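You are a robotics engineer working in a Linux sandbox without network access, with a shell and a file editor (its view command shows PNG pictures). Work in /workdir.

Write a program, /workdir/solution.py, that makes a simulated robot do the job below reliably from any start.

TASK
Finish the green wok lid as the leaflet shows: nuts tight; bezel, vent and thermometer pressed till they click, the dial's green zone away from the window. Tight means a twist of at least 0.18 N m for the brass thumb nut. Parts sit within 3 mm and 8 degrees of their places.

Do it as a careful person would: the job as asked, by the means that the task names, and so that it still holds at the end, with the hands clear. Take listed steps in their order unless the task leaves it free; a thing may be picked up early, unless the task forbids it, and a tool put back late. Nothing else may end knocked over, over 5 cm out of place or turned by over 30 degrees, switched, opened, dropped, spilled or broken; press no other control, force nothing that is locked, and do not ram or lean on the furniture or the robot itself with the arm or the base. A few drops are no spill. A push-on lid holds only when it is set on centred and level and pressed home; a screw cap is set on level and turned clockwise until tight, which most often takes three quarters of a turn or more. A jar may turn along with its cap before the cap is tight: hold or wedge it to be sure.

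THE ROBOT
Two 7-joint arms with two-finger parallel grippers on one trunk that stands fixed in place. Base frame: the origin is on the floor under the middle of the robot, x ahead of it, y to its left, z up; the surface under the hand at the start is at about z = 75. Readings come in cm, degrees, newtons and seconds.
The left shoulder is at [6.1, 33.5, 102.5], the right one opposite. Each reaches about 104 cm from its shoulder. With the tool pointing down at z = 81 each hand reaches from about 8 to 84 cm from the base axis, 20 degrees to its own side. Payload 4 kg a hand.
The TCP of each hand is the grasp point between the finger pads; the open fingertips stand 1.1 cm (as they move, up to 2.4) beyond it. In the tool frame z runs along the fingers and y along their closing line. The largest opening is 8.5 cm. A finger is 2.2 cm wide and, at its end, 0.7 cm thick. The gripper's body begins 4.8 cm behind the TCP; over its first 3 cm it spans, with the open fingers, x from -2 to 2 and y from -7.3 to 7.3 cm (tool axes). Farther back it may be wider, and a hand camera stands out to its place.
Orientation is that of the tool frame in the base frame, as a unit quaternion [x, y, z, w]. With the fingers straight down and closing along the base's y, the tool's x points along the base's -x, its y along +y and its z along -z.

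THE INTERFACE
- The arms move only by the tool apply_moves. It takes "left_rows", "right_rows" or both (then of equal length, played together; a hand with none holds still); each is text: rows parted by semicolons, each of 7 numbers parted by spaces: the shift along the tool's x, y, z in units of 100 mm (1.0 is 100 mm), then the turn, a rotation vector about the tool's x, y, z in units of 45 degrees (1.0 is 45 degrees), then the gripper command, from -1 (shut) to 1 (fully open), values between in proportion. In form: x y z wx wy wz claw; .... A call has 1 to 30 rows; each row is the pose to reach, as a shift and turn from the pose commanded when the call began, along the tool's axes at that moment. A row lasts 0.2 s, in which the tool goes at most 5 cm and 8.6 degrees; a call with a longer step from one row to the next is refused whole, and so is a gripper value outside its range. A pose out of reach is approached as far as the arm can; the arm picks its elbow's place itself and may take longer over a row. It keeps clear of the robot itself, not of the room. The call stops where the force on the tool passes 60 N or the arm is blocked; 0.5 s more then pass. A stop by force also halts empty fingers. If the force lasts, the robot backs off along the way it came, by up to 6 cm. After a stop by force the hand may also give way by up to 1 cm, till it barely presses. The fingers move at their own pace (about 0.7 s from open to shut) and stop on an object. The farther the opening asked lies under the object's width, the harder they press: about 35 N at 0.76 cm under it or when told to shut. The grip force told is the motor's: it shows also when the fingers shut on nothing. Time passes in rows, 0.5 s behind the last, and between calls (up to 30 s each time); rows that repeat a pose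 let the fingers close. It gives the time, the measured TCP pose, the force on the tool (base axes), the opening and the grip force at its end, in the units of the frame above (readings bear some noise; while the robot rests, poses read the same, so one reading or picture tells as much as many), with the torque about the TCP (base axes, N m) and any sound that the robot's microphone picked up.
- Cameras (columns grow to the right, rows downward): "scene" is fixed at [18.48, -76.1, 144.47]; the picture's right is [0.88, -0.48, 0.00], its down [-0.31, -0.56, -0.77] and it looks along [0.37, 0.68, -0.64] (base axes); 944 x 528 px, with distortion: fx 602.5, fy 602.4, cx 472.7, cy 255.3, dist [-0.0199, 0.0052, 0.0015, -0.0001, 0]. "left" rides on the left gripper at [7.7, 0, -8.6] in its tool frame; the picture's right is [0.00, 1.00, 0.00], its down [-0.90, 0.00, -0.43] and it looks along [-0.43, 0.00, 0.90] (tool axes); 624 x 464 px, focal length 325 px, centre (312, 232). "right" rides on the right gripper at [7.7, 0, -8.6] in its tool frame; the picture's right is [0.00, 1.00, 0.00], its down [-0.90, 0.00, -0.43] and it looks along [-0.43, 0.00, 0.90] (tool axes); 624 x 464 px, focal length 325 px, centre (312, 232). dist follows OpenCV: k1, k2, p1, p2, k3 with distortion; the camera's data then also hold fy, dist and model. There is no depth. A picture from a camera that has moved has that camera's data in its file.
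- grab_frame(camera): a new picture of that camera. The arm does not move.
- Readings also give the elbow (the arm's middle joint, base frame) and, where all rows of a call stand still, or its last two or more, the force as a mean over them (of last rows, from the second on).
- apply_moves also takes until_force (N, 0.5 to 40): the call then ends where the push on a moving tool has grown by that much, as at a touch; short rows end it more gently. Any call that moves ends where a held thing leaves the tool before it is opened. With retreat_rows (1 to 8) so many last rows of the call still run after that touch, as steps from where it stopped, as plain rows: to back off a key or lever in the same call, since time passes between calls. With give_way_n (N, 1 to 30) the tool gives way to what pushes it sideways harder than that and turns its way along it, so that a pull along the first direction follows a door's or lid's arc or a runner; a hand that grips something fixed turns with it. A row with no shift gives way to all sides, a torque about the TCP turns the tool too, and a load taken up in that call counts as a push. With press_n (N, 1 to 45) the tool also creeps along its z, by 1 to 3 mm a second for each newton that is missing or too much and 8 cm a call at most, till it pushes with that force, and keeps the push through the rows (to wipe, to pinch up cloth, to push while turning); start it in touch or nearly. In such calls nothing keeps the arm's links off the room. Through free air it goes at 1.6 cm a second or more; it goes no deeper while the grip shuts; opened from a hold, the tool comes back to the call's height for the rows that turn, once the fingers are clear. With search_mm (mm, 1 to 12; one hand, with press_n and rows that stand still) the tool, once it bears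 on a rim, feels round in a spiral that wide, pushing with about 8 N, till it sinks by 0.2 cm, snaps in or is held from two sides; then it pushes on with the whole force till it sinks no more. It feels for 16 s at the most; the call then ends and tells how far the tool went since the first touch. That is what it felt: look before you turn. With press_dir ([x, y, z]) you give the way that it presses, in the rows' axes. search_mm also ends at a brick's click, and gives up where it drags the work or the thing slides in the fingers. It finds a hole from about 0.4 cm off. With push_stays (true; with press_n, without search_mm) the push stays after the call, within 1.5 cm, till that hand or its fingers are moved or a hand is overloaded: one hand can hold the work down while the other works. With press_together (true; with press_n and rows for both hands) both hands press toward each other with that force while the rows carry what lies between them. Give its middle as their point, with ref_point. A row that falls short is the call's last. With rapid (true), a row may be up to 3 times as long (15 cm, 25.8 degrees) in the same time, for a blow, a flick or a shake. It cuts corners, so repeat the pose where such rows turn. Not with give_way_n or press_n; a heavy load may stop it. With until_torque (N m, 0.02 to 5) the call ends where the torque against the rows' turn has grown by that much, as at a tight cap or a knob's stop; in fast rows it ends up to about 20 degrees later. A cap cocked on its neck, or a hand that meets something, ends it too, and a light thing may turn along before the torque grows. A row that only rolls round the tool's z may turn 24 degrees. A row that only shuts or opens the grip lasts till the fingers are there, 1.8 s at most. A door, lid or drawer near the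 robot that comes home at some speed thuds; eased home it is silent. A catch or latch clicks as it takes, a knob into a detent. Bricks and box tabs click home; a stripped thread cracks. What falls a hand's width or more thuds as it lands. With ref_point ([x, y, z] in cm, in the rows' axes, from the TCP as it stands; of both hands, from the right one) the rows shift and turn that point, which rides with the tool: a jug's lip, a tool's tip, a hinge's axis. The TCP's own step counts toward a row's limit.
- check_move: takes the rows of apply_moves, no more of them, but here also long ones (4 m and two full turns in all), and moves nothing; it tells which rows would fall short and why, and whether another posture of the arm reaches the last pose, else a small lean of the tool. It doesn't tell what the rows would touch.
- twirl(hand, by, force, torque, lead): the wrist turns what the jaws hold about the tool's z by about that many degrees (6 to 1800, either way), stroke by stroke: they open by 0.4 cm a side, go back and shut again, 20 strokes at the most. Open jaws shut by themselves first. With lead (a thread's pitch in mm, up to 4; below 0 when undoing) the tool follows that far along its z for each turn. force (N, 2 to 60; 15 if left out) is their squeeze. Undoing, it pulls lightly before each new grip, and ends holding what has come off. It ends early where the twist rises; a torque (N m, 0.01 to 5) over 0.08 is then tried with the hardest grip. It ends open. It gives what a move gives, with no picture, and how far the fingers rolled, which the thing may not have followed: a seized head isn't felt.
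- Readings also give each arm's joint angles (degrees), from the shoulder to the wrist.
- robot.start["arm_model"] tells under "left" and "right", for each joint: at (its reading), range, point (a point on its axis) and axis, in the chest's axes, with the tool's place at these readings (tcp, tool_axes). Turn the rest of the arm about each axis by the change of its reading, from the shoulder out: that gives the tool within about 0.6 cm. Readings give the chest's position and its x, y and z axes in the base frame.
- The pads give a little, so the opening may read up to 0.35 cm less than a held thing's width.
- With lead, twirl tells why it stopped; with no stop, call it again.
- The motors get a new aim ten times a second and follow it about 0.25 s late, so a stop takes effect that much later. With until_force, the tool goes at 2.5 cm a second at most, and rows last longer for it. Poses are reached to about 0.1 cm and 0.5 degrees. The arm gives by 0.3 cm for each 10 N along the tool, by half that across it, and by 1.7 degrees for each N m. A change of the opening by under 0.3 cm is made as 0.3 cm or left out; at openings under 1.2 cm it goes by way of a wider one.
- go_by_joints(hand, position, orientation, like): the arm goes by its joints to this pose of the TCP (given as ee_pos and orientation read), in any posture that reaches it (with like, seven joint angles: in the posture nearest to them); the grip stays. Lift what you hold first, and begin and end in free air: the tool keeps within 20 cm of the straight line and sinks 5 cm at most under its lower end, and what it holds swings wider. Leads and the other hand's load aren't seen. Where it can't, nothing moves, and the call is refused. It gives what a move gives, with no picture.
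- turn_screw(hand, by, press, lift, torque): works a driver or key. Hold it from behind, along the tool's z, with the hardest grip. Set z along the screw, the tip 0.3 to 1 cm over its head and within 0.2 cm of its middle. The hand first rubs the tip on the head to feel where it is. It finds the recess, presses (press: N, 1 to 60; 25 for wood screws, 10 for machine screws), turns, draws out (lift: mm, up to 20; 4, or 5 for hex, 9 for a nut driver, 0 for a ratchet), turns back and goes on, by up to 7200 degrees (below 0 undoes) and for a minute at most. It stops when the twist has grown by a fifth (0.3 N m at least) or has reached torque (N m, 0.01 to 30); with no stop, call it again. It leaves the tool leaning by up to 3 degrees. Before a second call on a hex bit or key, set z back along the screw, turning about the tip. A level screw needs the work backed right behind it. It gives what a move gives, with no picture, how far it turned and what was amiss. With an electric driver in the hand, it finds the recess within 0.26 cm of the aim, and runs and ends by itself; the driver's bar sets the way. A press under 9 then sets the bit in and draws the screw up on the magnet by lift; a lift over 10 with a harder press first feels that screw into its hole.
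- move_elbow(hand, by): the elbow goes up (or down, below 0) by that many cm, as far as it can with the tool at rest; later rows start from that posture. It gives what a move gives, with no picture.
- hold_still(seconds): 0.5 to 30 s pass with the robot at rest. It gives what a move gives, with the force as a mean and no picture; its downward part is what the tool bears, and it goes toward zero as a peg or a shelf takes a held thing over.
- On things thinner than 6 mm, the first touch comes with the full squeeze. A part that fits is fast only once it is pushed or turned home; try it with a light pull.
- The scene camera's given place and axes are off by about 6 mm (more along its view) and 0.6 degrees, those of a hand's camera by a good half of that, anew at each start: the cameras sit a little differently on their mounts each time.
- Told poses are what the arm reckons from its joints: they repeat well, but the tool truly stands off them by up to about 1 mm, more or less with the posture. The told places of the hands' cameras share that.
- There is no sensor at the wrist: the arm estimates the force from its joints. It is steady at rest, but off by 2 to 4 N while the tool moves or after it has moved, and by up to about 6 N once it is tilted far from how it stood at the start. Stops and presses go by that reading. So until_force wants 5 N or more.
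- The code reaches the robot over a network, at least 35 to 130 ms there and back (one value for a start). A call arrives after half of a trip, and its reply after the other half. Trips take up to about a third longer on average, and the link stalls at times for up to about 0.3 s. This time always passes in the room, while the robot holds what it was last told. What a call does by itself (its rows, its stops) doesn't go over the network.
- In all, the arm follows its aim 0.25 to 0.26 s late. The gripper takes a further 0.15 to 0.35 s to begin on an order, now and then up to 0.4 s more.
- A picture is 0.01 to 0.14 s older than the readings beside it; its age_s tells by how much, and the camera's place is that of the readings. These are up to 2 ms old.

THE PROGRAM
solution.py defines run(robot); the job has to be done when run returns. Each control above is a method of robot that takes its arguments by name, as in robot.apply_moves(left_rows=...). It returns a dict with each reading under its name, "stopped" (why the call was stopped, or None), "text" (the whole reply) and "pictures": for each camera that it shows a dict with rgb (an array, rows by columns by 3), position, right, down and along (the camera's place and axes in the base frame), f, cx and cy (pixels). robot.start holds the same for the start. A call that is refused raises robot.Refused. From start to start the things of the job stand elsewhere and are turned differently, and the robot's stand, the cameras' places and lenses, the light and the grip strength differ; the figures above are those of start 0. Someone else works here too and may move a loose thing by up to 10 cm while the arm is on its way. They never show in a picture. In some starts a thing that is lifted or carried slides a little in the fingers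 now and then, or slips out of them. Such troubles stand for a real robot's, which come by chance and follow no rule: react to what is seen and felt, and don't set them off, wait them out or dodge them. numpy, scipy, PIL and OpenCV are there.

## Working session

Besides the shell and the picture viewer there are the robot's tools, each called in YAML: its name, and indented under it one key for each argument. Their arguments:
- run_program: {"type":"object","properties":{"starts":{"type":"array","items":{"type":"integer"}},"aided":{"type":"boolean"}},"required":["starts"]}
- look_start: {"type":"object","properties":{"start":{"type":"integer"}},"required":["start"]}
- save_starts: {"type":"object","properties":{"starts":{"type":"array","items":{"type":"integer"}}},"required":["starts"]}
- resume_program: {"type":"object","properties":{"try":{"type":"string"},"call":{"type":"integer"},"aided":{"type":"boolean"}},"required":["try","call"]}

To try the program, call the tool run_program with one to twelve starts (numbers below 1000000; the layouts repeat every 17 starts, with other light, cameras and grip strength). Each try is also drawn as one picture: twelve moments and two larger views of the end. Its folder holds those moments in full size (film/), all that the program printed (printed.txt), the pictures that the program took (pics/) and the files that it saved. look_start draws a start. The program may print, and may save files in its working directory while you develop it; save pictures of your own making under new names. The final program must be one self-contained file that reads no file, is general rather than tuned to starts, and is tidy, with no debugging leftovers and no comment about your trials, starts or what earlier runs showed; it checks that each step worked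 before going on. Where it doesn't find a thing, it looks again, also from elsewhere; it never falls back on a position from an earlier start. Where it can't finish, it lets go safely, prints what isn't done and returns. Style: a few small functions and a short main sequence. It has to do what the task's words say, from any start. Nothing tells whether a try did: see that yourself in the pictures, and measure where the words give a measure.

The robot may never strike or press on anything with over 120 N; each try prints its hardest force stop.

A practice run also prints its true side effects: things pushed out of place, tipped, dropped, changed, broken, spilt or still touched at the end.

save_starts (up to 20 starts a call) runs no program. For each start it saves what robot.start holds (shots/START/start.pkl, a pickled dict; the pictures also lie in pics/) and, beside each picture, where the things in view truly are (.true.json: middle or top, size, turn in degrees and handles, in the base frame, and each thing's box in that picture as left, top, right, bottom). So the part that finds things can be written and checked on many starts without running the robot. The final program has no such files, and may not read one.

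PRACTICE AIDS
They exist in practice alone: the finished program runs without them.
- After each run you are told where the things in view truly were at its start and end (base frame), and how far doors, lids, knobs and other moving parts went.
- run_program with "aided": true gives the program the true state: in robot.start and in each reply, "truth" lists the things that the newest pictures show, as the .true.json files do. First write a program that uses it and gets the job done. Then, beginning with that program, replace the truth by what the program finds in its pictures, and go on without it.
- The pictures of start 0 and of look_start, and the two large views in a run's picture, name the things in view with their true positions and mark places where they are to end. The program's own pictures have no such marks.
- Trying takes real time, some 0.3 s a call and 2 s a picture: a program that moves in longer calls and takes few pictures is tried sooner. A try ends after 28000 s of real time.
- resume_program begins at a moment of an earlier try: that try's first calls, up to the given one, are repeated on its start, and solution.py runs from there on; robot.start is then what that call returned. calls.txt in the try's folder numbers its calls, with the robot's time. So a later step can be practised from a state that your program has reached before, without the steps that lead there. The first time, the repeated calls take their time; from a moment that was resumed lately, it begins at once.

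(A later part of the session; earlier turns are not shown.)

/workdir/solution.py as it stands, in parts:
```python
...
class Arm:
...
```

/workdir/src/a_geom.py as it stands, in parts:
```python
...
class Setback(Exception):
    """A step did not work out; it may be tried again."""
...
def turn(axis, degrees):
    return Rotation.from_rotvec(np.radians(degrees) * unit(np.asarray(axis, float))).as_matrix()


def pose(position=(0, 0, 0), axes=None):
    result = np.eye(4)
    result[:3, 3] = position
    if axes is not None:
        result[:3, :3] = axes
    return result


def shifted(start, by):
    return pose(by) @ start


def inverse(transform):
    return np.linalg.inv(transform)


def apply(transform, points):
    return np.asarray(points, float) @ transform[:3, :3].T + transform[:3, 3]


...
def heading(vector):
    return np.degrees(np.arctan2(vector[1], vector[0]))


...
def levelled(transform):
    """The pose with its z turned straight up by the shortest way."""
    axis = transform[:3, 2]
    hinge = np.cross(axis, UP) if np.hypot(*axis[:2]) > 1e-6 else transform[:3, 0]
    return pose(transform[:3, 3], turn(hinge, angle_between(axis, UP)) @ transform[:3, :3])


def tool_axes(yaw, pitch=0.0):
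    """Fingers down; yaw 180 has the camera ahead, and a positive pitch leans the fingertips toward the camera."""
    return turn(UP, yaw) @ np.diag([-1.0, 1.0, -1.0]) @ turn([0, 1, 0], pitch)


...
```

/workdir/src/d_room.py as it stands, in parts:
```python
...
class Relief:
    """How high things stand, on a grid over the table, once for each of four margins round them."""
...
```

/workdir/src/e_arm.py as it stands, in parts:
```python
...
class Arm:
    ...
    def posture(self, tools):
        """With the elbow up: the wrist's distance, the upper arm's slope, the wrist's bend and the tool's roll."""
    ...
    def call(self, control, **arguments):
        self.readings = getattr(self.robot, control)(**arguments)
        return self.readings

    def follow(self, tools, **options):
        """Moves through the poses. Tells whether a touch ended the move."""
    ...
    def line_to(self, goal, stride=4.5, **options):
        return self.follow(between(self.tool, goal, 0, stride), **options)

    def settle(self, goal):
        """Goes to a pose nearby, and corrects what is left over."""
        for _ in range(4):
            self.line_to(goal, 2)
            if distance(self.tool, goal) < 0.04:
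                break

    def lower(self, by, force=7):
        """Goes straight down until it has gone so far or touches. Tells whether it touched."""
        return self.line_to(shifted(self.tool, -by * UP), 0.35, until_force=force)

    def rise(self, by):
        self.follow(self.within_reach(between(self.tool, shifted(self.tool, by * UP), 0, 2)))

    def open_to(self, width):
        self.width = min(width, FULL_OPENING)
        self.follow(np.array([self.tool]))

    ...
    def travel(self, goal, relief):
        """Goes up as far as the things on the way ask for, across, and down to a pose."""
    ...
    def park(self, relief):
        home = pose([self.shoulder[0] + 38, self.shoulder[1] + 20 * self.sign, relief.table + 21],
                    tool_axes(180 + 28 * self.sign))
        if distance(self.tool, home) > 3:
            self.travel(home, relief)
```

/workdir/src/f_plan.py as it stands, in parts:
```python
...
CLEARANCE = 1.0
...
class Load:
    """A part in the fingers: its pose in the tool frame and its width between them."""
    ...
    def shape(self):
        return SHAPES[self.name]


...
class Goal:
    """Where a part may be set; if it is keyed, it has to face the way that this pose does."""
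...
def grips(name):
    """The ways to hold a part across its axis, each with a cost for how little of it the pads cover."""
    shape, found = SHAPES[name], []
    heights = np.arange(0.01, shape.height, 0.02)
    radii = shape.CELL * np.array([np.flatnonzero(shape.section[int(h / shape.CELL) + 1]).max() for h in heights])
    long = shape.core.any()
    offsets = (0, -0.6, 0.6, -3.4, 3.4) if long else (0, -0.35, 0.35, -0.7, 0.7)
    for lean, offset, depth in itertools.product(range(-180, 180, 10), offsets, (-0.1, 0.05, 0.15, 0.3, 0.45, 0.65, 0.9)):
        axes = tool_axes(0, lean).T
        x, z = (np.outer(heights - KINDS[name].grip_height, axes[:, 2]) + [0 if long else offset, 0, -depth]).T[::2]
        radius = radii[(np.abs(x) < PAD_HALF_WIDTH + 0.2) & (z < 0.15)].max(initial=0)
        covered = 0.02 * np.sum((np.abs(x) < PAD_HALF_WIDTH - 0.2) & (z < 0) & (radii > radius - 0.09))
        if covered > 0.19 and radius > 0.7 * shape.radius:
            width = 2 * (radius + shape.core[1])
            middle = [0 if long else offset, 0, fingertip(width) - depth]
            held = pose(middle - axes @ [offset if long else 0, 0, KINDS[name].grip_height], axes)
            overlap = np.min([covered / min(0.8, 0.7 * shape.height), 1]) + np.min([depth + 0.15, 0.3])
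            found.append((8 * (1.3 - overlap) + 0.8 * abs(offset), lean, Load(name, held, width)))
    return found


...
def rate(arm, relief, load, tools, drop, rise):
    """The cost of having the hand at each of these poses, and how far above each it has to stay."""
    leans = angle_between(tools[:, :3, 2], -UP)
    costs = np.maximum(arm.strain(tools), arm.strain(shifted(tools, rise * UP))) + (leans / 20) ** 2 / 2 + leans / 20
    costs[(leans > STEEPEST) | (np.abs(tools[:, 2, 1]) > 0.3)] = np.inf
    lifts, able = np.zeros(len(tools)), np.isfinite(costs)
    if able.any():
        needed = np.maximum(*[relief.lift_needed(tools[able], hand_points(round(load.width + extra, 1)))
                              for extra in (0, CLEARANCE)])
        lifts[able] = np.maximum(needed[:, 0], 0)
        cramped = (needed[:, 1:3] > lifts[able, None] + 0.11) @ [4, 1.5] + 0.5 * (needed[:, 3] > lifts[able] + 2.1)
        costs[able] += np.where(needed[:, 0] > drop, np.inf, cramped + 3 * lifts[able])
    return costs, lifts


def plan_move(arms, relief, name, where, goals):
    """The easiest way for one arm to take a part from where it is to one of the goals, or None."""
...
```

```bash
cd /workdir && python3 - <<'E'
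s=open('src/f_plan.py').read()
s=s.replace("offsets = (0, -0.6, 0.6, -3.4, 3.4) if long else (0, -0.35, 0.35, -0.7, 0.7)","offsets = (0, -0.6, 0.6, -2.5, 2.5) if long else (0, -0.35, 0.35, -0.7, 0.7)")
s=s.replace("found.append((8 * (1.3 - overlap) + 0.8 * abs(offset), lean, Load(name, held, width)))","found.append((8 * (1.3 - overlap) + 2 * abs(offset), lean, Load(name, held, width)))")
s=s.replace("cramped + 3 * lifts[able]","cramped + 2 * lifts[able]")
open('src/f_plan.py','w').write(s)
E
cat > dev/head.py <<'E'
import pickle, time
np.set_printoptions(precision=2, suppress=True, linewidth=200)
LOG = open('log.txt', 'w', buffering=1)
VIEWS = open('views.pkl', 'wb')
NV = [0]
def note(*a):
    print(*a, file=LOG)
def fmt(T): return '%s ax%s h%.1f' % (T[:3, 3], T[:2, 2] * 57.3, heading(T[:3, 0]))
class Proxy:
    def __init__(s, robot):
        s.r, s.start, s.Refused, s.truth, s.n = robot, robot.start, robot.Refused, {}, 0
        s.seen(robot.start)
        pickle.dump({k: v for k, v in robot.start.items()}, open('start.pkl', 'wb'))
    def seen(s, r):
        if r.get('truth'): s.last = r['truth']
    def __getattr__(s, name):
        def f(**kw):
            s.n += 1
            r = getattr(s.r, name)(**kw); s.seen(r)
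            side = kw.get('hand') or kw.get('camera') or ('left' if 'left_rows' in kw else 'right')
            o = {k: (v.count(';') + 1 if k.endswith('rows') and isinstance(v, str) else np.round(v, 2).tolist() if isinstance(v, (list, float)) else v) for k, v in kw.items()}
            if name == 'grab_frame': note('  #%d look %s v%d' % (s.n, side, NV[0])); return r
            if side + '_ee_pos' not in r: note('  #%d' % s.n, name, r['text'][:300]); return r
            g = lambda k: np.array(r[side + '_' + k])
            extra = [l for l in r['text'].split('\n') if l and not l.startswith(('left_', 'right_', 'time', 'chest', 'truth'))]
            note('  #%d t%.0f' % (s.n, r['time']), name[:5], *['%s=%s' % kv for kv in o.items() if kv[0] not in ('position', 'orientation')], g('ee_pos'), 'F', g('contact_force').round(0), 'Tz %.2f' % g('torque')[2], 'w%.2f/%.0f' % (g('opening'), g('grasp_force')), 'q', g('joint angles').round(0).astype(int), '|', r['stopped'] or '', ' '.join(extra)[:400])
            return r
        return f
_look = Arm.look
def look(self):
    v = _look(self); v.index = NV[0]; NV[0] += 1
    pickle.dump(dict(call=self.robot.n, side=self.side, tool=v.tool, mount=v.mount, opening=v.opening, f=v.focal, c=v.centre, load=self.load and (self.load.name, self.load.held), truth=getattr(self.robot, 'last', None)), VIEWS); VIEWS.flush()
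    return v
Arm.look = look
_run = run
def run(robot):
    _run(Proxy(robot))
E
cat > dev/mech.py <<'E'

NAMES={'orange window seal':'seal','window pane':'pane','heat shield':'shield','beech lid bar':'bar','white heat washer':'washer','black lid post':'post','window bezel':'bezel','black vent grommet':'grommet','red steam valve':'valve','lid thermometer':'thermometer','brass thumb nut':'nut'}

def measure_load(arm, view):
    load = arm.load
    if abs(arm.opening - load.width) > 0.45:
        raise Setback('lost')
    keyed = load.name == 'thermometer'
    where, met = fit(load.shape, view.tool @ load.held, [view], [0.2, 0.03, 0.1, 0.7, 2, 4 if keyed else 0.5], (5, 4, 3, 2, 2), view.tool[:3, :3])
    held = inverse(view.tool) @ where
    note('held', load.name, 'met %.2f' % met, 'moved', held[:3, 3] - load.held[:3, 3], Rotation.from_matrix(held[:3, :3] @ load.held[:3, :3].T).as_rotvec(degrees=True), 'w', arm.opening)
    load.held = held

def run(robot):
    arms = [Arm(robot, side) for side in ('left', 'right')]
    T = {}
    def gather():
        for t in robot.last: T[(t['name'], tuple(t['centre']))] = t
    gather()
    empty = Relief(75, [])
    for arm in arms:
        home = pose([44, 53 * arm.sign, 98], tool_axes(180 + 28 * arm.sign))
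        arm.call('go_by_joints', hand=arm.side, position=home[:3, 3].tolist(), orientation=Rotation.from_matrix(home[:3, :3]).as_quat().tolist(), like=[-28, 25, 0, 85, 0, 70, 0])
    for arm in arms:
        arm.travel(pose([66, 5 * arm.sign, 101], tool_axes(180, 25)), empty); arm.look(); gather()
        arm.park(empty)
    T = list(T.values())
    l = [t for t in T if t['name'] == 'green wok lid'][0]; lid = pose([*l['centre'][:2], 75], turn(UP, l['yaw']))
    parts = [(NAMES[t['name']], pose([*t['centre'][:2], t['foot_top_z'][0]], turn(UP, t['yaw']))) for t in T if t['name'] in NAMES]
    sh = [w for n, w in parts if n == 'shield'][0]; o = np.round((sh[:3, 3] - [75.8, -31.5, 76.2]) / 5) * 5
    lf = [t for t in T if t['name'] == 'wok lid leaflet'][0]
    fix = [(BOARD, pose(o + [65.2, 19.5, 75])), (STAND, sh), (LEAFLET, pose([lf['centre'][0] - 9, lf['centre'][1], 75]))]
    done = []
    for st in STEPS:
        K = KINDS[st.name]; shape = SHAPES[st.name]
        plans = []
        for k, (n, w) in enumerate(parts):
            if n == st.name:
                rel = Relief(75, fix + [(LID, lid)] + [(SHAPES[s.name], s.on(lid)) for s in done] + [(SHAPES[a], b) for a, b in parts if b is not w])
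                p = plan_move(arms, rel, n, w, [Goal(st.on(lid), K.lean, K.drop, n == 'thermometer', st.entry - st.seat + .3)])
                if p: plans.append((p.cost, k, p, rel))
        if not plans: print('no plan', st.name); break
        _, k, plan, rel = min(plans); n, w = parts.pop(k); arm = plan.arm
        note('=====', n, arm.side, 'cost %.1f' % plan.cost, 'drop %.2f' % plan.drop, 'held', fmt(plan.load.held), 'model', np.ravel(arm.posture(plan.pick[None])), np.ravel(arm.posture(plan.place[None])))
        try:
            for other in arms:
                if other is not arm: other.park(rel)
            arm.width = plan.load.width + CLEARANCE
            arm.travel(shifted(plan.pick, 4.5 * UP), rel)
            view = arm.look()
            w2, met = fit(shape, w, [view], [0.3, 0.3, 0.1, 0.3, 0.3, 3], (5, 4, 3, 2, 2))
            note('part met %.2f' % met, w2[:3, 3] - w[:3, 3])
            tool = w2 @ inverse(plan.load.held)
            arm.settle(shifted(tool, 2 * UP))
            arm.lower(arm.tool[2, 3] - tool[2, 3])
            arm.open_to(plan.load.width - K.squeeze)
            held = inverse(arm.tool) @ w2
            held[1, 3] -= apply(held, [0, 0, K.grip_height])[1]
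            arm.load = Load(n, held, plan.load.width)
            arm.rise(4)
            measure_load(arm, arm.look())
            hover = shifted(plan.place, (max(st.entry + 2.3, 11.8) - st.seat) * UP)
            if shape.core.any(): hover = hover @ pose([0, 3, 0])
            arm.travel(hover, rel)
            view = arm.look()
            measure_load(arm, view)
            others = [(SHAPES[s.name], s.on(lid)) for s in done] + [(shape, view.tool @ arm.load.held)]
            lid2, met = fit(LID, lid, [view], [.3, .3, .15, .2, .2, 1], (6, 4, 3, 2, 2), others=others)
            note('lid met %.2f' % met, fmt(lid2)); lid = lid2
            seat = levelled(st.on(lid))
            now = levelled(plan.place @ arm.load.held)
            if n != 'thermometer' and not shape.core.any(): seat[:3, :3] = now[:3, :3]
            elif shape.core.any() and seat[:3, 0] @ now[:3, 0] < 0: seat = seat @ pose(axes=turn(UP, 180))
            tool = seat @ inverse(arm.load.held)
            above = shifted(tool, (st.entry - st.seat + 0.4) * UP)
            arm.line_to(shifted(above, 0.8 * UP), 2)
            arm.settle(above)
            left = lambda: (arm.tool @ arm.load.held)[2, 3] - seat[2, 3]
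            arm.lower(left() - plan.drop + 0.2)
            note('after lower: left %.2f' % left(), 'lateral', (arm.tool - tool)[:2, 3])
            down = (arm.tool[:3, :3].T @ -UP).tolist()
            if K.push:
                for force in (10, 18, 26):
                    arm.follow(np.array([arm.tool] * 5), press_n=force, press_dir=down)
                    note('after press: left %.2f' % left())
            elif n == 'nut':
                for k in range(5):
                    r = arm.call('twirl', hand=arm.side, by=720, force=15, torque=0.25, lead=1.0)
                    note('after twirl: left %.2f' % left())
                    if r['stopped']: break
            elif left() > plan.drop + 0.4:
                arm.follow(np.array([arm.tool] * 5), press_n=10, press_dir=down, search_mm=3)
                note('after search: left %.2f' % left())
                arm.lower(max(left() - plan.drop + 0.2, 0.1))
            arm.open_to(plan.load.width + CLEARANCE); arm.load = None
            arm.rise(max(st.entry - st.seat + 2, 4))
            view = arm.look()
            w3, met = fit(shape, seat, [view], [.2, .2, .2, 2, 2, 3], (5, 4, 3, 2, 2), others=others[:-1] + [(LID, lid)])
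            note('check met %.2f' % met, fmt(inverse(lid) @ w3), [t for t in robot.last if NAMES.get(t['name']) == n])
            done.append(st)
        except Setback as e:
            print('setback', n, e); note('SETBACK', e); arm.load = None; arm.open_to(6); arm.rise(8)
    for arm in arms: arm.park(rel)
E
cat > build.sh <<'E'
#!/bin/bash
# build.sh [dev files...] : without arguments builds the final program
cd /workdir
if [ $# -eq 0 ]; then cat src/[a-z]_*.py | grep -v '#D$' > solution.py; else cat src/[a-z]_*.py "$@" > solution.py; fi
python3 -m py_compile solution.py && wc -l solution.py
E
chmod +x build.sh; ./build.sh dev/mech.py dev/head.py; df -h /workdir | tail -1
```

```text
873 solution.py
/dev/vda        252G  2.0G   80G   3% /
```

run_program:
  starts: [11,15,8]
  aided: true

```text
start 11: the program crashed; ended at 17 s after 2 calls; force stops 0; side effects: none; picture: runs/007_start11/film.png
truly, at the start (base frame, cm): green wok lid middle [62.5, -7.5, 80.5], turned -89.0 degrees; orange window seal middle [53.1, 23.3, 77.0], turned -90.0 degrees; window pane middle [60.9, 23.3, 77.0], turned -90.0 degrees; heat shield middle [70.8, -31.5, 76.3], turned -90.0 degrees; beech lid bar middle [61.8, -43.0, 75.8], turned 54.0 degrees; white heat washer middle [48.4, -34.4, 75.4], turned -97.0 degrees; black lid post middle [58.7, -26.1, 76.4], turned -44.0 degrees; white heat washer middle [30.4, -22.6, 75.4], turned 35.0 degrees; black lid post middle [58.3, -32.6, 76.4], turned 112.0 degrees; window bezel middle [81.3, 17.5, 75.6], turned -11.0 degrees; black vent grommet middle [80.7, 29.8, 75.7], turned 92.0 degrees; red steam valve middle [52.7, 11.5, 76.0], turned -70.0 degrees; lid thermometer middle [40.4, 14.7, 76.8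], turned -69.0 degrees; brass thumb nut middle [37.2, -6.5, 75.7], turned 32.0 degrees; brass thumb nut middle [39.2, -14.7, 75.7], turned 44.0 degrees; eye nut middle [51.3, 44.4, 77.0], turned -90.0 degrees
truly, at the end (base frame, cm): green wok lid middle [62.5, -7.5, 80.5], turned -89.0 degrees; orange window seal middle [53.1, 23.3, 77.0], turned -90.0 degrees; window pane middle [60.9, 23.3, 77.0], turned -90.0 degrees; heat shield middle [70.8, -31.5, 76.3], turned -90.0 degrees; beech lid bar middle [61.8, -43.0, 75.8], turned 54.0 degrees; white heat washer middle [48.4, -34.4, 75.4], turned -97.0 degrees; black lid post middle [58.7, -26.1, 76.4], turned -44.0 degrees; white heat washer middle [30.4, -22.6, 75.4], turned 35.0 degrees; black lid post middle [58.3, -32.6, 76.4], turned 112.0 degrees; window bezel middle [81.3, 17.5, 75.6], turned -11.0 degrees; black vent grommet middle [80.7, 29.8, 75.7], turned 92.0 degrees; red steam valve middle [52.7, 11.5, 76.0], turned -70.0 degrees; lid thermometer middle [40.4, 14.7, 76.8], turned -69.0 degrees; brass thumb nut middle [37.2, -6.5, 75.7], turned 32.0 degrees; brass thumb nut middle [39.2, -14.7, 75.7], turned 44.0 degrees; eye nut middle [51.3, 51.2, 77.0], turned -90.0 degrees
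Traceback (most recent call last):
  File "solution.py", line 873, in run
    _run(Proxy(robot))
    ~~~~^^^^^^^^^^^^^^
  File "solution.py", line 758, in run
    arm.travel(pose([66, 5 * arm.sign, 101], tool_axes(180, 25)), empty); arm.look(); gather()
    ~~~~~~~~~~^^^^^^^^^^^^^^^^^^^^^^^^^^^^^^^^^^^^^^^^^^^^^^^^^^^^^^^^^^
  File "solution.py", line 608, in travel
    start, way = self.tool, self.swing_to(goal)
                            ~~~~~~~~~~~~~^^^^^^
  File "solution.py", line 604, in swing_to
    return ways[final_roll(ways[0]) > 180 > final_roll(ways[1])]
           ~~~~^^^^^^^^^^^^^^^^^^^^^^^^^^^^^^^^^^^^^^^^^^^^^^^^^
TypeError: list indices must be integers or slices, not numpy.bool

start 15: the program crashed; ended at 17 s after 2 calls; force stops 0; side effects: none; picture: runs/007_start15/film.png
truly, at the start (base frame, cm): green wok lid middle [62.6, -3.0, 80.5], turned -87.0 degrees; orange window seal middle [53.1, 28.3, 77.0], turned -90.0 degrees; window pane middle [60.7, 27.8, 77.0], turned -95.0 degrees; heat shield middle [70.8, -26.5, 76.3], turned -90.0 degrees; beech lid bar middle [60.2, -30.5, 75.8], turned -87.0 degrees; white heat washer middle [80.4, -34.8, 75.4], turned -153.0 degrees; black lid post middle [54.5, -25.0, 76.4], turned -88.0 degrees; white heat washer middle [37.6, -18.5, 75.4], turned 109.0 degrees; black lid post middle [45.3, -24.2, 76.4], turned 117.0 degrees; window bezel middle [36.6, 30.4, 75.6], turned -152.0 degrees; black vent grommet middle [39.8, -8.6, 75.7], turned -162.0 degrees; red steam valve middle [40.9, 8.0, 76.0], turned -49.0 degrees; lid thermometer middle [40.4, 17.6, 76.8], turned 160.0 degrees; brass thumb nut middle [63.0, -42.8, 75.7], turned 66.0 degrees; brass thumb nut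 middle [31.9, -18.2, 75.7], turned 101.0 degrees
truly, at the end (base frame, cm): green wok lid middle [62.6, -3.0, 80.5], turned -87.0 degrees; orange window seal middle [53.1, 28.3, 77.0], turned -90.0 degrees; window pane middle [60.7, 27.8, 77.0], turned -95.0 degrees; heat shield middle [70.8, -26.5, 76.3], turned -90.0 degrees; beech lid bar middle [60.2, -30.5, 75.8], turned -87.0 degrees; white heat washer middle [80.4, -34.8, 75.4], turned -153.0 degrees; black lid post middle [54.5, -25.0, 76.4], turned -88.0 degrees; white heat washer middle [37.6, -18.5, 75.4], turned 109.0 degrees; black lid post middle [45.3, -24.2, 76.4], turned 117.0 degrees; window bezel middle [36.6, 30.4, 75.6], turned -152.0 degrees; black vent grommet middle [39.8, -8.6, 75.7], turned -162.0 degrees; red steam valve middle [40.9, 8.0, 76.0], turned -49.0 degrees; lid thermometer middle [40.4, 17.6, 76.8], turned 160.0 degrees; brass thumb nut middle [63.0, -42.8, 75.7], turned 66.0 degrees; brass thumb nut middle [31.9, -18.2, 75.7], turned 101.0 degrees; eye nut middle [51.3, 56.2, 77.0], turned -90.0 degrees
Traceback (most recent call last):
  File "solution.py", line 873, in run
    _run(Proxy(robot))
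    ~~~~^^^^^^^^^^^^^^
  File "solution.py", line 758, in run
    arm.travel(pose([66, 5 * arm.sign, 101], tool_axes(180, 25)), empty); arm.look(); gather()
    ~~~~~~~~~~^^^^^^^^^^^^^^^^^^^^^^^^^^^^^^^^^^^^^^^^^^^^^^^^^^^^^^^^^^
  File "solution.py", line 608, in travel
    start, way = self.tool, self.swing_to(goal)
                            ~~~~~~~~~~~~~^^^^^^
  File "solution.py", line 604, in swing_to
    return ways[final_roll(ways[0]) > 180 > final_roll(ways[1])]
           ~~~~^^^^^^^^^^^^^^^^^^^^^^^^^^^^^^^^^^^^^^^^^^^^^^^^^
TypeError: list indices must be integers or slices, not numpy.bool

start 8: the program crashed; ended at 17 s after 2 calls; force stops 0; side effects: none; picture: runs/007_start8/film.png
truly, at the start (base frame, cm): green wok lid middle [60.3, -11.0, 80.5], turned -90.0 degrees; orange window seal middle [53.8, 18.1, 77.0], turned -96.0 degrees; window pane middle [60.9, 17.9, 77.0], turned -85.0 degrees; heat shield middle [70.8, -36.5, 76.3], turned -90.0 degrees; beech lid bar middle [59.2, -50.5, 75.8], turned 16.0 degrees; white heat washer middle [58.8, -37.6, 75.4], turned -40.0 degrees; black lid post middle [65.0, -36.3, 76.4], turned 94.0 degrees; white heat washer middle [75.6, -30.0, 75.4], turned 166.0 degrees; black lid post middle [36.5, -37.1, 76.4], turned 157.0 degrees; window bezel middle [65.7, 30.1, 75.6], turned -94.0 degrees; black vent grommet middle [66.8, 17.9, 76.5], turned 108.0 degrees; red steam valve middle [52.8, 5.7, 76.0], turned -26.0 degrees; lid thermometer middle [85.0, 15.3, 76.8], turned -128.0 degrees; brass thumb nut middle [37.8, -14.2, 75.7], turned 40.0 degrees; brass thumb nut middle [46.4, -40.4, 75.7], turned -45.0 degrees; eye nut middle [51.3, 39.4, 77.0], turned -90.0 degrees
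truly, at the end (base frame, cm): green wok lid middle [60.3, -11.0, 80.5], turned -90.0 degrees; orange window seal middle [53.8, 18.1, 77.0], turned -96.0 degrees; window pane middle [60.9, 17.9, 77.0], turned -85.0 degrees; heat shield middle [70.8, -36.5, 76.3], turned -90.0 degrees; beech lid bar middle [59.2, -50.5, 75.8], turned 16.0 degrees; white heat washer middle [58.8, -37.6, 75.4], turned -40.0 degrees; black lid post middle [65.0, -36.3, 76.4], turned 94.0 degrees; white heat washer middle [75.6, -30.0, 75.4], turned 166.0 degrees; black lid post middle [36.5, -37.1, 76.4], turned 157.0 degrees; window bezel middle [65.7, 30.1, 75.6], turned -94.0 degrees; black vent grommet middle [66.8, 17.9, 76.5], turned 108.0 degrees; red steam valve middle [52.8, 5.7, 76.0], turned -26.0 degrees; lid thermometer middle [85.0, 15.3, 76.8], turned -128.0 degrees; brass thumb nut middle [37.8, -14.2, 75.7], turned 40.0 degrees; brass thumb nut middle [46.4, -40.4, 75.7], turned -45.0 degrees; eye nut middle [51.3, 53.0, 77.0], turned -90.0 degrees
Traceback (most recent call last):
  File "solution.py", line 873, in run
    _run(Proxy(robot))
    ~~~~^^^^^^^^^^^^^^
  File "solution.py", line 758, in run
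    arm.travel(pose([66, 5 * arm.sign, 101], tool_axes(180, 25)), empty); arm.look(); gather()
    ~~~~~~~~~~^^^^^^^^^^^^^^^^^^^^^^^^^^^^^^^^^^^^^^^^^^^^^^^^^^^^^^^^^^
  File "solution.py", line 608, in travel
    start, way = self.tool, self.swing_to(goal)
                            ~~~~~~~~~~~~~^^^^^^
  File "solution.py", line 604, in swing_to
    return ways[final_roll(ways[0]) > 180 > final_roll(ways[1])]
           ~~~~^^^^^^^^^^^^^^^^^^^^^^^^^^^^^^^^^^^^^^^^^^^^^^^^^
TypeError: list indices must be integers or slices, not numpy.bool
```

```bash
cd /workdir && sed -i 's/return ways\[final_roll(ways\[0\]) > 180 > final_roll(ways\[1\])\]/return ways[1] if final_roll(ways[0]) > 180 > final_roll(ways[1]) else ways[0]/' src/e_arm.py && ./build.sh dev/mech.py dev/head.py; cat runs/007_start11/log.txt; cat runs/007_start11/calls.txt; python3 -m pyflakes solution.py 2>&1 | head
```

```text
873 solution.py
  #1 t8 go_by hand=left like=[-28, 25, 0, 85, 0, 70, 0] [43.93 53.03 98.01] F [ 0. -1. -0.] Tz -0.13 w8.51/0 q [-32  20  -5  95   1  65  -2] |  
  #2 t16 go_by hand=right like=[-28, 25, 0, 85, 0, 70, 0] [ 44.03 -53.    98.01] F [-2. -1.  2.] Tz -0.22 w8.51/0 q [-32  20  -6  94   2  66  -2] |  
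1 8.5 s go_by_joints
2 16.5 s go_by_joints
python3.13: No module named pyflakes
```

run_program:
  starts: [11]
  aided: true

```text
start 11: the program ran to its end; ended at 866 s after 288 calls; force stops 1, the hardest at 60 N; side effects: none; picture: runs/008_start11/film.png
truly, at the start (base frame, cm): green wok lid middle [62.5, -7.5, 80.5], turned -89.0 degrees; orange window seal middle [53.1, 23.3, 77.0], turned -90.0 degrees; window pane middle [60.9, 23.3, 77.0], turned -90.0 degrees; heat shield middle [70.8, -31.5, 76.3], turned -90.0 degrees; beech lid bar middle [61.8, -43.0, 75.8], turned 54.0 degrees; white heat washer middle [48.4, -34.4, 75.4], turned -97.0 degrees; black lid post middle [58.7, -26.1, 76.4], turned -44.0 degrees; white heat washer middle [30.4, -22.6, 75.4], turned 35.0 degrees; black lid post middle [58.3, -32.6, 76.4], turned 112.0 degrees; window bezel middle [81.3, 17.5, 75.6], turned -11.0 degrees; black vent grommet middle [80.7, 29.8, 75.7], turned 92.0 degrees; red steam valve middle [52.7, 11.5, 76.0], turned -70.0 degrees; lid thermometer middle [40.4, 14.7, 76.8], turned -69.0 degrees; brass thumb nut middle [37.2, -6.5, 75.7], turned 32.0 degrees; brass thumb nut middle [39.2, -14.7, 75.7], turned 44.0 degrees; eye nut middle [51.3, 44.4, 77.0], turned -90.0 degrees
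truly, at the end (base frame, cm): green wok lid middle [62.6, -7.7, 80.5], turned -90.0 degrees; window pane middle [57.1, -7.7, 79.7], turned -119.0 degrees; heat shield middle [62.7, -7.7, 80.4], turned -90.0 degrees; beech lid bar middle [62.6, -7.7, 84.2], turned 89.0 degrees; black lid post middle [62.7, -12.9, 82.0], turned -23.0 degrees; black lid post middle [53.2, -29.7, 76.4], turned 105.0 degrees; window bezel middle [57.0, -7.7, 80.3], turned -39.0 degrees; black vent grommet middle [68.4, -3.7, 79.7], turned 66.0 degrees; red steam valve middle [68.4, -3.7, 80.6], turned -90.0 degrees; lid thermometer middle [68.3, -11.3, 79.0], turned -90.0 degrees; brass thumb nut middle [62.6, -2.5, 85.7], turned 154.0 degrees; brass thumb nut middle [62.7, -12.9, 85.6], turned -96.0 degrees; eye nut middle [51.3, 51.2, 77.0], turned -90.0 degrees; eye nut middle [51.3, 58.0, 77.0], turned -90.0 degrees; eye nut middle [51.3, 44.4, 77.0], turned -90.0 degrees; black grip end middle [58.3, 51.2, 76.5], turned -90.0 degrees
setback bezel the left arm did not get through: it fell short
setback thermometer the right arm did not get through: it fell short
setback valve the right arm did not get through: it fell short
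setback post lost
```

```bash
cd /workdir; sed -n 1,150p runs/008_start11/log.txt | cut -c1-330 | sed 's/ q \[[^]]*\]//; s/apply //; s/_rows//'
```

```text
  #1 t8 go_by hand=left like=[-28, 25, 0, 85, 0, 70, 0] [44.02 53.01 98.02] F [ 1. -1. -1.] Tz 0.01 w8.51/0 |  
  #2 t16 go_by hand=right like=[-28, 25, 0, 85, 0, 70, 0] [ 43.99 -53.01  98.01] F [-0. -1.  1.] Tz -0.16 w8.51/0 |  
  #3 t20 left=17 [ 66.28   5.1  100.79] F [-0. -0. -2.] Tz -0.11 w8.51/0 |  left joints allow a turn about the tool's z of: [240.0, -180.0]
  #4 look left v0
  #5 t25 left=17 [43.86 53.54 95.98] F [ 1. -1. -1.] Tz 0.06 w8.51/0 |  left joints allow a turn about the tool's z of: [240.0, -240.0]
  #6 t29 right=17 [ 66.23  -5.07 100.9 ] F [-1.  2. -1.] Tz -0.29 w8.51/0 |  right joints allow a turn about the tool's z of: [180.0, -240.0]
  #7 look right v1
  #8 t33 right=17 [ 43.56 -53.37  95.81] F [-0.  1.  0.] Tz -0.11 w8.51/0 |  right joints allow a turn about the tool's z of: [240.0, -240.0]
===== seal left cost 1.4 drop 0.70 held [ 0.   -0.    2.28] ax[0. 0.] h110.0 model [ 48.9   41.62  40.39 -32.24] [ 66.33  59.33  69.06 -29.88]
  #9 t37 left=12 [53.24 23.32 83.58] F [ 1. -0. -1.] Tz -0.21 w5.63/0 |  left joints allow a turn about the tool's z of: [260.0, -200.0]
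  #10 look left v2
part met 0.67 [-0.07  0.   -0.04]
  #11 t38 left=2 [52.96 23.29 80.96] F [-0. -1.  0.] Tz -0.06 w5.63/0 |  left joints allow a turn about the tool's z of: [260.0, -200.0]
  #12 t39 left=1 [53.09 23.35 81.12] F [ 1. -0. -0.] Tz -0.10 w5.63/0 |  left joints allow a turn about the tool's z of: [260.0, -200.0]
  #13 t40 left=1 [53.05 23.29 80.98] F [ 1. -1. -1.] Tz -0.13 w5.63/0 |  left joints allow a turn about the tool's z of: [260.0, -200.0]
  #14 t42 left=6 until_force=7 [52.95 23.28 78.98] F [ 0. -1. -1.] Tz -0.04 w5.63/0 |  left joints allow a turn about the tool's z of: [260.0, -200.0]
  #15 t43 left=1 [52.98 23.29 79.05] F [ 1. -1. -1.] Tz -0.03 w4.12/1 |  left joints allow a turn about the tool's z of: [260.0, -200.0]
  #16 t44 left=3 [53.03 23.29 83.04] F [ 1. -1. -1.] Tz -0.04 w4.39/0 |  left joints allow a turn about the tool's z of: [260.0, -200.0]
  #17 look left v3
held seal met 0.08 moved [-0.05 -0.    0.1 ] [-0.03  0.35  0.  ] w 4.39
  #18 t47 left=11 [56.74 -7.63 88.96] F [ 1. -1.  0.] Tz -0.10 w4.39/0 |  left joints allow a turn about the tool's z of: [230.0, -160.0]
  #19 look left v4
held seal met 0.14 moved [-0.05 -0.01  0.09] [-0.07  0.28  0.  ] w 4.39
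lid met 0.72 [62.47 -7.47 74.93] ax[ 0.12 -0.23] h-88.9
  #20 t48 left=3 [56.94 -7.6  83.82] F [ 1.  1. -0.] Tz -0.10 w4.39/0 |  left joints allow a turn about the tool's z of: [230.0, -160.0]
  #21 t50 left=1 [57.03 -7.61 83.03] F [ 0. -1. -1.] Tz 0.08 w4.39/0 |  left joints allow a turn about the tool's z of: [230.0, -160.0]
  #22 t50 left=1 [56.93 -7.59 83.03] F [ 1. -1. -1.] Tz 0.01 w4.39/0 |  left joints allow a turn about the tool's z of: [230.0, -160.0]
  #23 t51 left=2 until_force=7 [56.92 -7.59 82.43] F [ 1. -1. -1.] Tz -0.14 w4.39/0 |  left joints allow a turn about the tool's z of: [230.0, -160.0]
after lower: left 0.51 lateral [-0.04  0.02]
  #24 t52 left=1 [56.92 -7.59 82.41] F [ 0. -1. -1.] Tz -0.14 w5.59/0 |  left joints allow a turn about the tool's z of: [230.0, -160.0]
  #25 t54 left=3 [56.9  -7.63 86.47] F [-0. -1. -1.] Tz -0.13 w5.59/0 |  left joints allow a turn about the tool's z of: [230.0, -160.0]
  #26 look left v5
check met 0.51 [ 0.03 -5.46  4.58] ax[0.44 2.67] h-30.2 [{'name': 'orange window seal', 'centre': [53.2, 23.3, 77.0], 'size': [4.6, 4.6, 0.5], 'yaw': -90.0, 'tilt': 0, 'foot_top_z': [76.8, 77.3]}]
===== pane left cost 0.5 drop 0.22 held [ 0.   -0.    2.28] ax[0. 0.] h110.0 model [ 56.47  49.03  50.33 -30.55] [ 66.52  59.25  70.05 -30.07]
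  #27 t57 left=11 [60.87 23.33 83.55] F [ 0. -0. -1.] Tz 0.00 w5.59/0 |  left joints allow a turn about the tool's z of: [250.0, -180.0]
  #28 look left v6
part met 0.53 [-0.1  -0.02 -0.18]
  #29 t58 left=2 [60.84 23.3  80.85] F [-0. -0. -1.] Tz -0.01 w5.59/0 |  left joints allow a turn about the tool's z of: [250.0, -180.0]
  #30 t59 left=1 [60.78 23.22 80.98] F [-0.  0. -1.] Tz -0.05 w5.59/0 |  left joints allow a turn about the tool's z of: [250.0, -180.0]
  #31 t60 left=1 [60.83 23.33 80.87] F [ 0. -1. -1.] Tz -0.04 w5.59/0 |  left joints allow a turn about the tool's z of: [250.0, -180.0]
  #32 t60 left=1 [60.79 23.22 80.89] F [ 1. -0. -2.] Tz 0.08 w5.59/0 |  left joints allow a turn about the tool's z of: [250.0, -180.0]
  #33 t62 left=6 until_force=7 [60.78 23.26 78.89] F [ 2.  0. -0.] Tz 0.05 w5.59/0 |  left joints allow a turn about the tool's z of: [250.0, -180.0]
  #34 t64 left=1 [60.77 23.25 78.94] F [ 1. -0. -1.] Tz 0.04 w4.60/32 |  left joints allow a turn about the tool's z of: [250.0, -180.0]
  #35 t65 left=3 [60.74 23.27 82.9 ] F [ 0.  0. -1.] Tz -0.06 w4.60/32 |  left joints allow a turn about the tool's z of: [250.0, -180.0]
  #36 look left v7
held pane met 0.56 moved [-0.04 -0.   -0.  ] [-0.24 -1.04 -0.  ] w 4.6
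  #37 t68 left=11 [56.81 -7.57 89.04] F [ 1.  0. -2.] Tz -0.19 w4.60/32 |  left joints allow a turn about the tool's z of: [230.0, -160.0]
  #38 look left v8
held pane met 0.60 moved [ 0.01  0.   -0.05] [-0.13  1.59 -0.  ] w 4.6
lid met 0.70 [62.43 -7.48 74.94] ax[ 0.12 -0.29] h-88.9
  #39 t70 left=3 [56.79 -7.59 83.64] F [-0. -1. -1.] Tz -0.15 w4.60/32 |  left joints allow a turn about the tool's z of: [230.0, -160.0]
  #40 t70 left=1 [56.91 -7.65 82.74] F [ 1. -0. -1.] Tz -0.03 w4.60/32 |  left joints allow a turn about the tool's z of: [230.0, -160.0]
  #41 t71 left=1 [56.91 -7.65 82.93] F [ 1. -0. -1.] Tz -0.04 w4.60/32 |  left joints allow a turn about the tool's z of: [230.0, -160.0]
  #42 t72 left=1 [56.84 -7.64 82.75] F [ 1. -0. -1.] Tz -0.05 w4.60/32 |  left joints allow a turn about the tool's z of: [230.0, -160.0]
  #43 t73 left=2 until_force=7 [56.9  -7.7  82.39] F [-0. -0.  3.] Tz -0.06 w4.60/32 |  left joints allow a turn about the tool's z of: [230.0, -160.0]
after lower: left 0.18 lateral [ 0.04 -0.07]
  #44 t75 left=1 [56.82 -7.64 82.18] F [ 0. -1. -2.] Tz -0.04 w5.63/0 |  left joints allow a turn about the tool's z of: [230.0, -160.0]
  #45 t76 left=3 [56.82 -7.63 86.12] F [ 1.  0. -2.] Tz -0.17 w5.63/0 |  left joints allow a turn about the tool's z of: [230.0, -160.0]
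  #46 look left v9
check met 0.67 [ 0.05 -5.4   5.25] ax[0.46 0.77] h-30.0 [{'name': 'window pane', 'centre': [56.9, -7.7, 79.7], 'size': [4.6, 4.6, 0.5], 'yaw': -119.0, 'tilt': 0, 'foot_top_z': [79.5, 80.0]}]
===== bezel left cost 9.6 drop 0.00 held [0.26 0.   2.23] ax[9.95 0.  ] h-10.2 model [71.35 73.88 68.16 10.28] [60.53 51.57 48.93 12.31]
  #47 t81 left=15 [80.76 17.64 81.76] F [ 0.  0. -1.] Tz -0.12 w7.04/0 |  left joints allow a turn about the tool's z of: [170.0, -190.0]
  #48 look left v10
part met 0.66 [-0.1  -0.   -0.21]
  #49 t82 left=2 [80.63 17.79 78.95] F [-0. -0.  0.] Tz -0.10 w7.04/0 |  left joints allow a turn about the tool's z of: [170.0, -190.0]
  #50 t83 left=1 [80.59 17.64 78.93] F [-0. -0. -0.] Tz -0.04 w7.04/0 |  left joints allow a turn about the tool's z of: [170.0, -190.0]
  #51 t84 left=1 [80.6  17.74 78.93] F [-1. -0. -1.] Tz -0.10 w7.04/0 |  left joints allow a turn about the tool's z of: [170.0, -190.0]
  #52 t85 left=6 until_force=7 [80.59 17.72 76.97] F [-0. -0. -1.] Tz -0.15 w7.04/0 |  left joints allow a turn about the tool's z of: [170.0, -190.0]
  #53 t87 left=1 [80.62 17.76 77.09] F [ 0. -0.  2.] Tz -0.14 w5.84/26 |  left joints allow a turn about the tool's z of: [170.0, -190.0]
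  #54 t88 left=3 [80.55 17.81 80.89] F [ 1.  0. -2.] Tz -0.13 w5.84/26 |  left joints allow a turn about the tool's z of: [170.0, -190.0]
  #55 look left v11
held bezel met 0.61 moved [-0.02 -0.01 -0.04] [ 0.2  -0.02  0.02] w 5.84
  #56 t92 left=15 [56.35 -7.12 89.03] F [ 1. -0. -2.] Tz -0.10 w5.84/26 |  left joints allow a turn about the tool's z of: [200.0, -210.0]
  #57 look left v12
held bezel met 0.71 moved [ 0. -0. -0.] [ 0.04 -0.12  0.  ] w 5.84
lid met 0.59 [62.49 -7.49 74.97] ax[ 0.02 -0.1 ] h-88.9
  #58 t94 left=3 [56.54 -7.06 83.91] F [ 0. -1. -1.] Tz -0.06 w5.84/26 |  left joints allow a turn about the tool's z of: [200.0, -220.0]
  #59 t94 left=1 [56.51 -7.19 83.14] F [ 0. -0. -1.] Tz -0.09 w5.84/26 |  left joints allow a turn about the tool's z of: [200.0, -220.0]
  #60 t95 left=1 [56.5  -7.15 83.11] F [ 0. -1. -0.] Tz -0.08 w5.84/26 |  left joints allow a turn about the tool's z of: [200.0, -220.0]
  #61 t97 left=5 until_force=7 [56.45 -7.1  81.81] F [-1.  0.  1.] Tz 0.00 w5.84/25 |  left joints allow a turn about the tool's z of: [200.0, -220.0]
after lower: left -0.02 lateral [-0.05  0.03]
  #62 t98 left=5 press_n=10 press_dir=[-0.17, -0.01, 0.99] [56.45 -7.1  81.79] F [-4.  3. 10.] Tz 0.00 w5.84/26 |  left joints allow a turn about the tool's z of: [200.0, -220.0]
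after press: left -0.04
  #63 t100 left=5 press_n=18 press_dir=[-0.17, -0.01, 0.99] [56.51 -7.17 81.59] F [-5.  5. 17.] Tz -0.08 w5.84/26 |  left joints allow a turn about the tool's z of: [200.0, -220.0]
after press: left -0.24
  #64 t102 left=5 press_n=26 press_dir=[-0.17, -0.01, 0.99] [56.51 -7.18 81.57] F [-8.  7. 26.] Tz -0.05 w5.84/26 |  left joints allow a turn about the tool's z of: [200.0, -220.0]
after press: left -0.26
  #65 t104 left=1 [56.5  -7.16 81.59] F [-1. -0. -1.] Tz -0.04 w7.08/0 |  left joints allow a turn about the tool's z of: [200.0, -220.0]
  #66 t105 left=3 [56.54 -7.14 83.63] F [-1. -2. -1.] Tz -0.11 w7.08/0 |  left joints allow a turn about the tool's z of: [200.0, -220.0]
SETBACK the left arm did not get through: it fell short
  #67 t106 left=1 [56.55 -7.15 83.65] F [-0. -2. -1.] Tz -0.11 w5.96/0 |  left joints allow a turn about the tool's z of: [200.0, -220.0]
  #68 t108 left=5 [56.47 -7.15 91.64] F [-1. -1. -1.] Tz -0.12 w5.96/0 |  left joints allow a turn about the tool's z of: [190.0, -210.0]
===== thermometer right cost 0.1 drop 0.00 held [0.  0.  4.9] ax[0. 0.] h100.0 model [59.93 52.15 56.23 23.16] [67.22 60.65 71.06  8.55]
  #69 t112 left=19 [43.96 53.62 95.87] F [-0. -1. -2.] Tz -0.06 w5.96/0 |  left joints allow a turn about the tool's z of: [240.0, -240.0]
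  #70 t118 right=21 [40.63 14.77 84.48] F [-0. -0.  0.] Tz -0.10 w5.04/0 |  right joints allow a turn about the tool's z of: [180.0, -230.0]
  #71 look right v13
part met 0.73 [-0.04  0.08 -0.01]
  #72 t119 right=2 [40.32 14.7  81.91] F [-1. -2. -0.] Tz -0.08 w5.04/0 |  right joints allow a turn about the tool's z of: [180.0, -230.0]
  #73 t120 right=1 [40.32 14.84 81.95] F [-1. -1. -1.] Tz -0.16 w5.04/0 |  right joints allow a turn about the tool's z of: [180.0, -240.0]
  #74 t120 right=1 [40.41 14.76 81.84] F [ 0. -0.  0.] Tz -0.13 w5.04/0 |  right joints allow a turn about the tool's z of: [180.0, -240.0]
  #75 t121 right=1 [40.37 14.74 81.89] F [1. 0. 0.] Tz -0.25 w5.04/0 |  right joints allow a turn about the tool's z of: [180.0, -230.0]
  #76 t123 right=6 until_force=7 [40.34 14.76 79.88] F [ 0. -1.  1.] Tz -0.10 w4.99/0 |  right joints allow a turn about the tool's z of: [190.0, -240.0]
  #77 t125 right=1 [40.4  14.81 79.95] F [-1. -0.  3.] Tz -0.03 w3.91/32 |  right joints allow a turn about the tool's z of: [190.0, -240.0]
  #78 t126 right=3 [40.38 14.75 83.9 ] F [-0.  0. -1.] Tz -0.18 w3.91/32 |  right joints allow a turn about the tool's z of: [180.0, -230.0]
  #79 look right v14
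held thermometer met 0.71 moved [ 0.05 -0.01 -0.07] [ 0.18 -0.37 -0.11] w 3.91
  #80 t130 right=15 [ 68.18 -11.03  91.55] F [-2.  2.  1.] Tz -0.12 w3.91/32 |  right joints allow a turn about the tool's z of: [170.0, -200.0]
  #81 look right v15
held thermometer met 0.72 moved [ 0.01  0.   -0.03] [ 0.02 -0.12  0.08] w 3.91
lid met 0.53 [62.65 -7.54 75.3 ] ax[-0.21 -0.09] h-88.5
  #82 t131 right=3 [ 68.28 -10.98  85.93] F [-0.  0. -0.] Tz -0.19 w3.91/32 |  right joints allow a turn about the tool's z of: [180.0, -200.0]
  #83 t132 right=1 [ 68.38 -10.92  85.11] F [2. 2. 2.] Tz -0.11 w3.91/33 |  right joints allow a turn about the tool's z of: [180.0, -200.0]
  #84 t133 right=1 [ 68.16 -10.96  85.  ] F [-1.  2.  1.] Tz -0.20 w3.91/32 |  right joints allow a turn about the tool's z of: [180.0, -200.0]
  #85 t134 right=1 [ 68.29 -10.97  85.11] F [-0. -0.  0.] Tz -0.36 w3.91/32 |  right joints allow a turn about the tool's z of: [180.0, -200.0]
  #86 t136 right=9 until_force=7 [ 68.26 -10.95  83.68] F [-1.  0.  3.] Tz -0.15 w3.91/32 | stopped in row 7 (right hand): the force on the tool changed by as much as was asked; the commanded pose now lies on the row's line, as far along as the tool got right joints allow a turn about t
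after lower: left 1.40 lateral [-0.03  0.03]
  #87 t137 right=5 press_n=10 press_dir=[-0.01, -0.01, 1.0] [ 68.29 -10.95  83.53] F [-4. -0.  8.] Tz -0.13 w3.91/32 |  right joints allow a turn about the tool's z of: [180.0, -210.0]
after press: left 1.25
  #88 t139 right=5 press_n=18 press_dir=[-0.01, -0.01, 1.0] [ 68.3  -10.96  82.77] F [-4. -2. 15.] Tz -0.03 w3.91/32 |  right joints allow a turn about the tool's z of: [180.0, -210.0]
after press: left 0.49
  #89 t140 right=5 press_n=26 press_dir=[-0.01, -0.01, 1.0] [ 68.28 -10.96  82.13] F [-10.  -3.  22.] Tz -0.02 w3.91/32 |  right joints allow a turn about the tool's z of: [180.0, -210.0] heard: snap
after press: left -0.15
  #90 t143 right=1 [ 68.27 -10.96  82.14] F [ 0. -1.  0.] Tz -0.01 w4.99/0 |  right joints allow a turn about the tool's z of: [180.0, -210.0]
  #91 t144 right=3 [ 68.38 -11.05  84.94] F [-0. -0. -1.] Tz -0.25 w4.99/0 |  right joints allow a turn about the tool's z of: [180.0, -200.0]
SETBACK the right arm did not get through: it fell short
  #92 t145 right=1 [ 68.38 -11.06  84.94] F [-0. -0. -1.] Tz -0.24 w6.00/0 |  right joints allow a turn about the tool's z of: [180.0, -200.0]
  #93 t147 right=5 [ 68.32 -10.98  92.86] F [-0.  0. -2.] Tz -0.10 w6.00/0 |  right joints allow a turn about the tool's z of: [170.0, -200.0]
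===== grommet left cost 4.1 drop 0.00 held [-0.53  0.    3.27] ax[9.95 0.  ] h-99.9 model [69.8  69.12 64.    5.92] [67.93 61.85 62.71  8.97]
  #94 t152 right=16 [ 43.83 -53.57  96.  ] F [-0.  1.  0.] Tz -0.19 w6.00/0 |  right joints allow a turn about the tool's z of: [240.0, -240.0]
  #95 t156 left=15 [80.58 29.75 82.85] F [ 1.  1. -2.] Tz -0.19 w3.36/0 |  left joints allow a turn about the tool's z of: [180.0, -190.0]
  #96 look left v16
part met 0.59 [ 0.01 -0.04 -0.02]
  #97 t157 left=2 [80.75 29.8  80.23] F [ 0.  0. -2.] Tz -0.11 w3.36/0 |  left joints allow a turn about the tool's z of: [180.0, -190.0]
  #98 t158 left=1 [80.58 29.76 80.37] F [ 0. -0. -2.] Tz -0.12 w3.36/0 |  left joints allow a turn about the tool's z of: [180.0, -190.0]
  #99 t158 left=1 [80.7  29.71 80.26] F [-0. -0. -2.] Tz -0.16 w3.36/0 |  left joints allow a turn about the tool's z of: [180.0, -190.0]
  #100 t159 left=1 [80.71 29.83 80.38] F [ 1. -2. -2.] Tz -0.06 w3.36/0 |  left joints allow a turn about the tool's z of: [180.0, -190.0]
  #101 t161 left=6 until_force=7 [80.62 29.8  78.25] F [-0. -1. -0.] Tz 0.09 w3.36/0 |  left joints allow a turn about the tool's z of: [180.0, -190.0]
  #102 t163 left=1 [80.62 29.8  78.24] F [-0. -1. -0.] Tz 0.06 w2.37/32 |  left joints allow a turn about the tool's z of: [180.0, -190.0]
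  #103 t164 left=3 [80.68 29.86 82.3 ] F [ 0.  0. -1.] Tz -0.10 w2.37/32 |  left joints allow a turn about the tool's z of: [180.0, -190.0]
  #104 look left v17
held grommet met 0.53 moved [-0.08 -0.01  0.05] [-0.01 -0.46 -0.  ] w 2.37
  #105 t168 left=14 [68.25 -3.44 90.33] F [ 0.  0. -1.] Tz -0.10 w2.28/30 |  left joints allow a turn about the tool's z of: [180.0, -190.0]
  #106 look left v18
held grommet met 0.53 moved [-0.01  0.    0.03] [0.12 0.51 0.01] w 2.28
lid met 0.42 [62.6  -7.47 75.15] ax[-0.42 -0.22] h-89.1
  #107 t169 left=4 [68.3  -3.4  84.27] F [-0. -1. -0.] Tz -0.18 w2.28/31 |  left joints allow a turn about the tool's z of: [180.0, -200.0]
  #108 t170 left=1 [68.33 -3.4  83.59] F [ 0. -1. -2.] Tz -0.05 w2.28/32 |  left joints allow a turn about the tool's z of: [180.0, -200.0]
  #109 t172 left=4 until_force=7 [68.31 -3.37 82.66] F [ 0. -1. -1.] Tz -0.11 w2.28/31 | stopped in row 4 (left hand): the force on the tool changed by as much as was asked; the commanded pose now lies on the row's line, as far along as the tool got left joints allow a turn about the to
after lower: left 0.20 lateral [-0.    0.01]
  #110 t173 left=5 press_n=10 press_dir=[-0.17, -0.01, 0.99] [68.32 -3.37 82.68] F [-5.  2. 10.] Tz -0.10 w2.28/31 |  left joints allow a turn about the tool's z of: [190.0, -200.0]
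```

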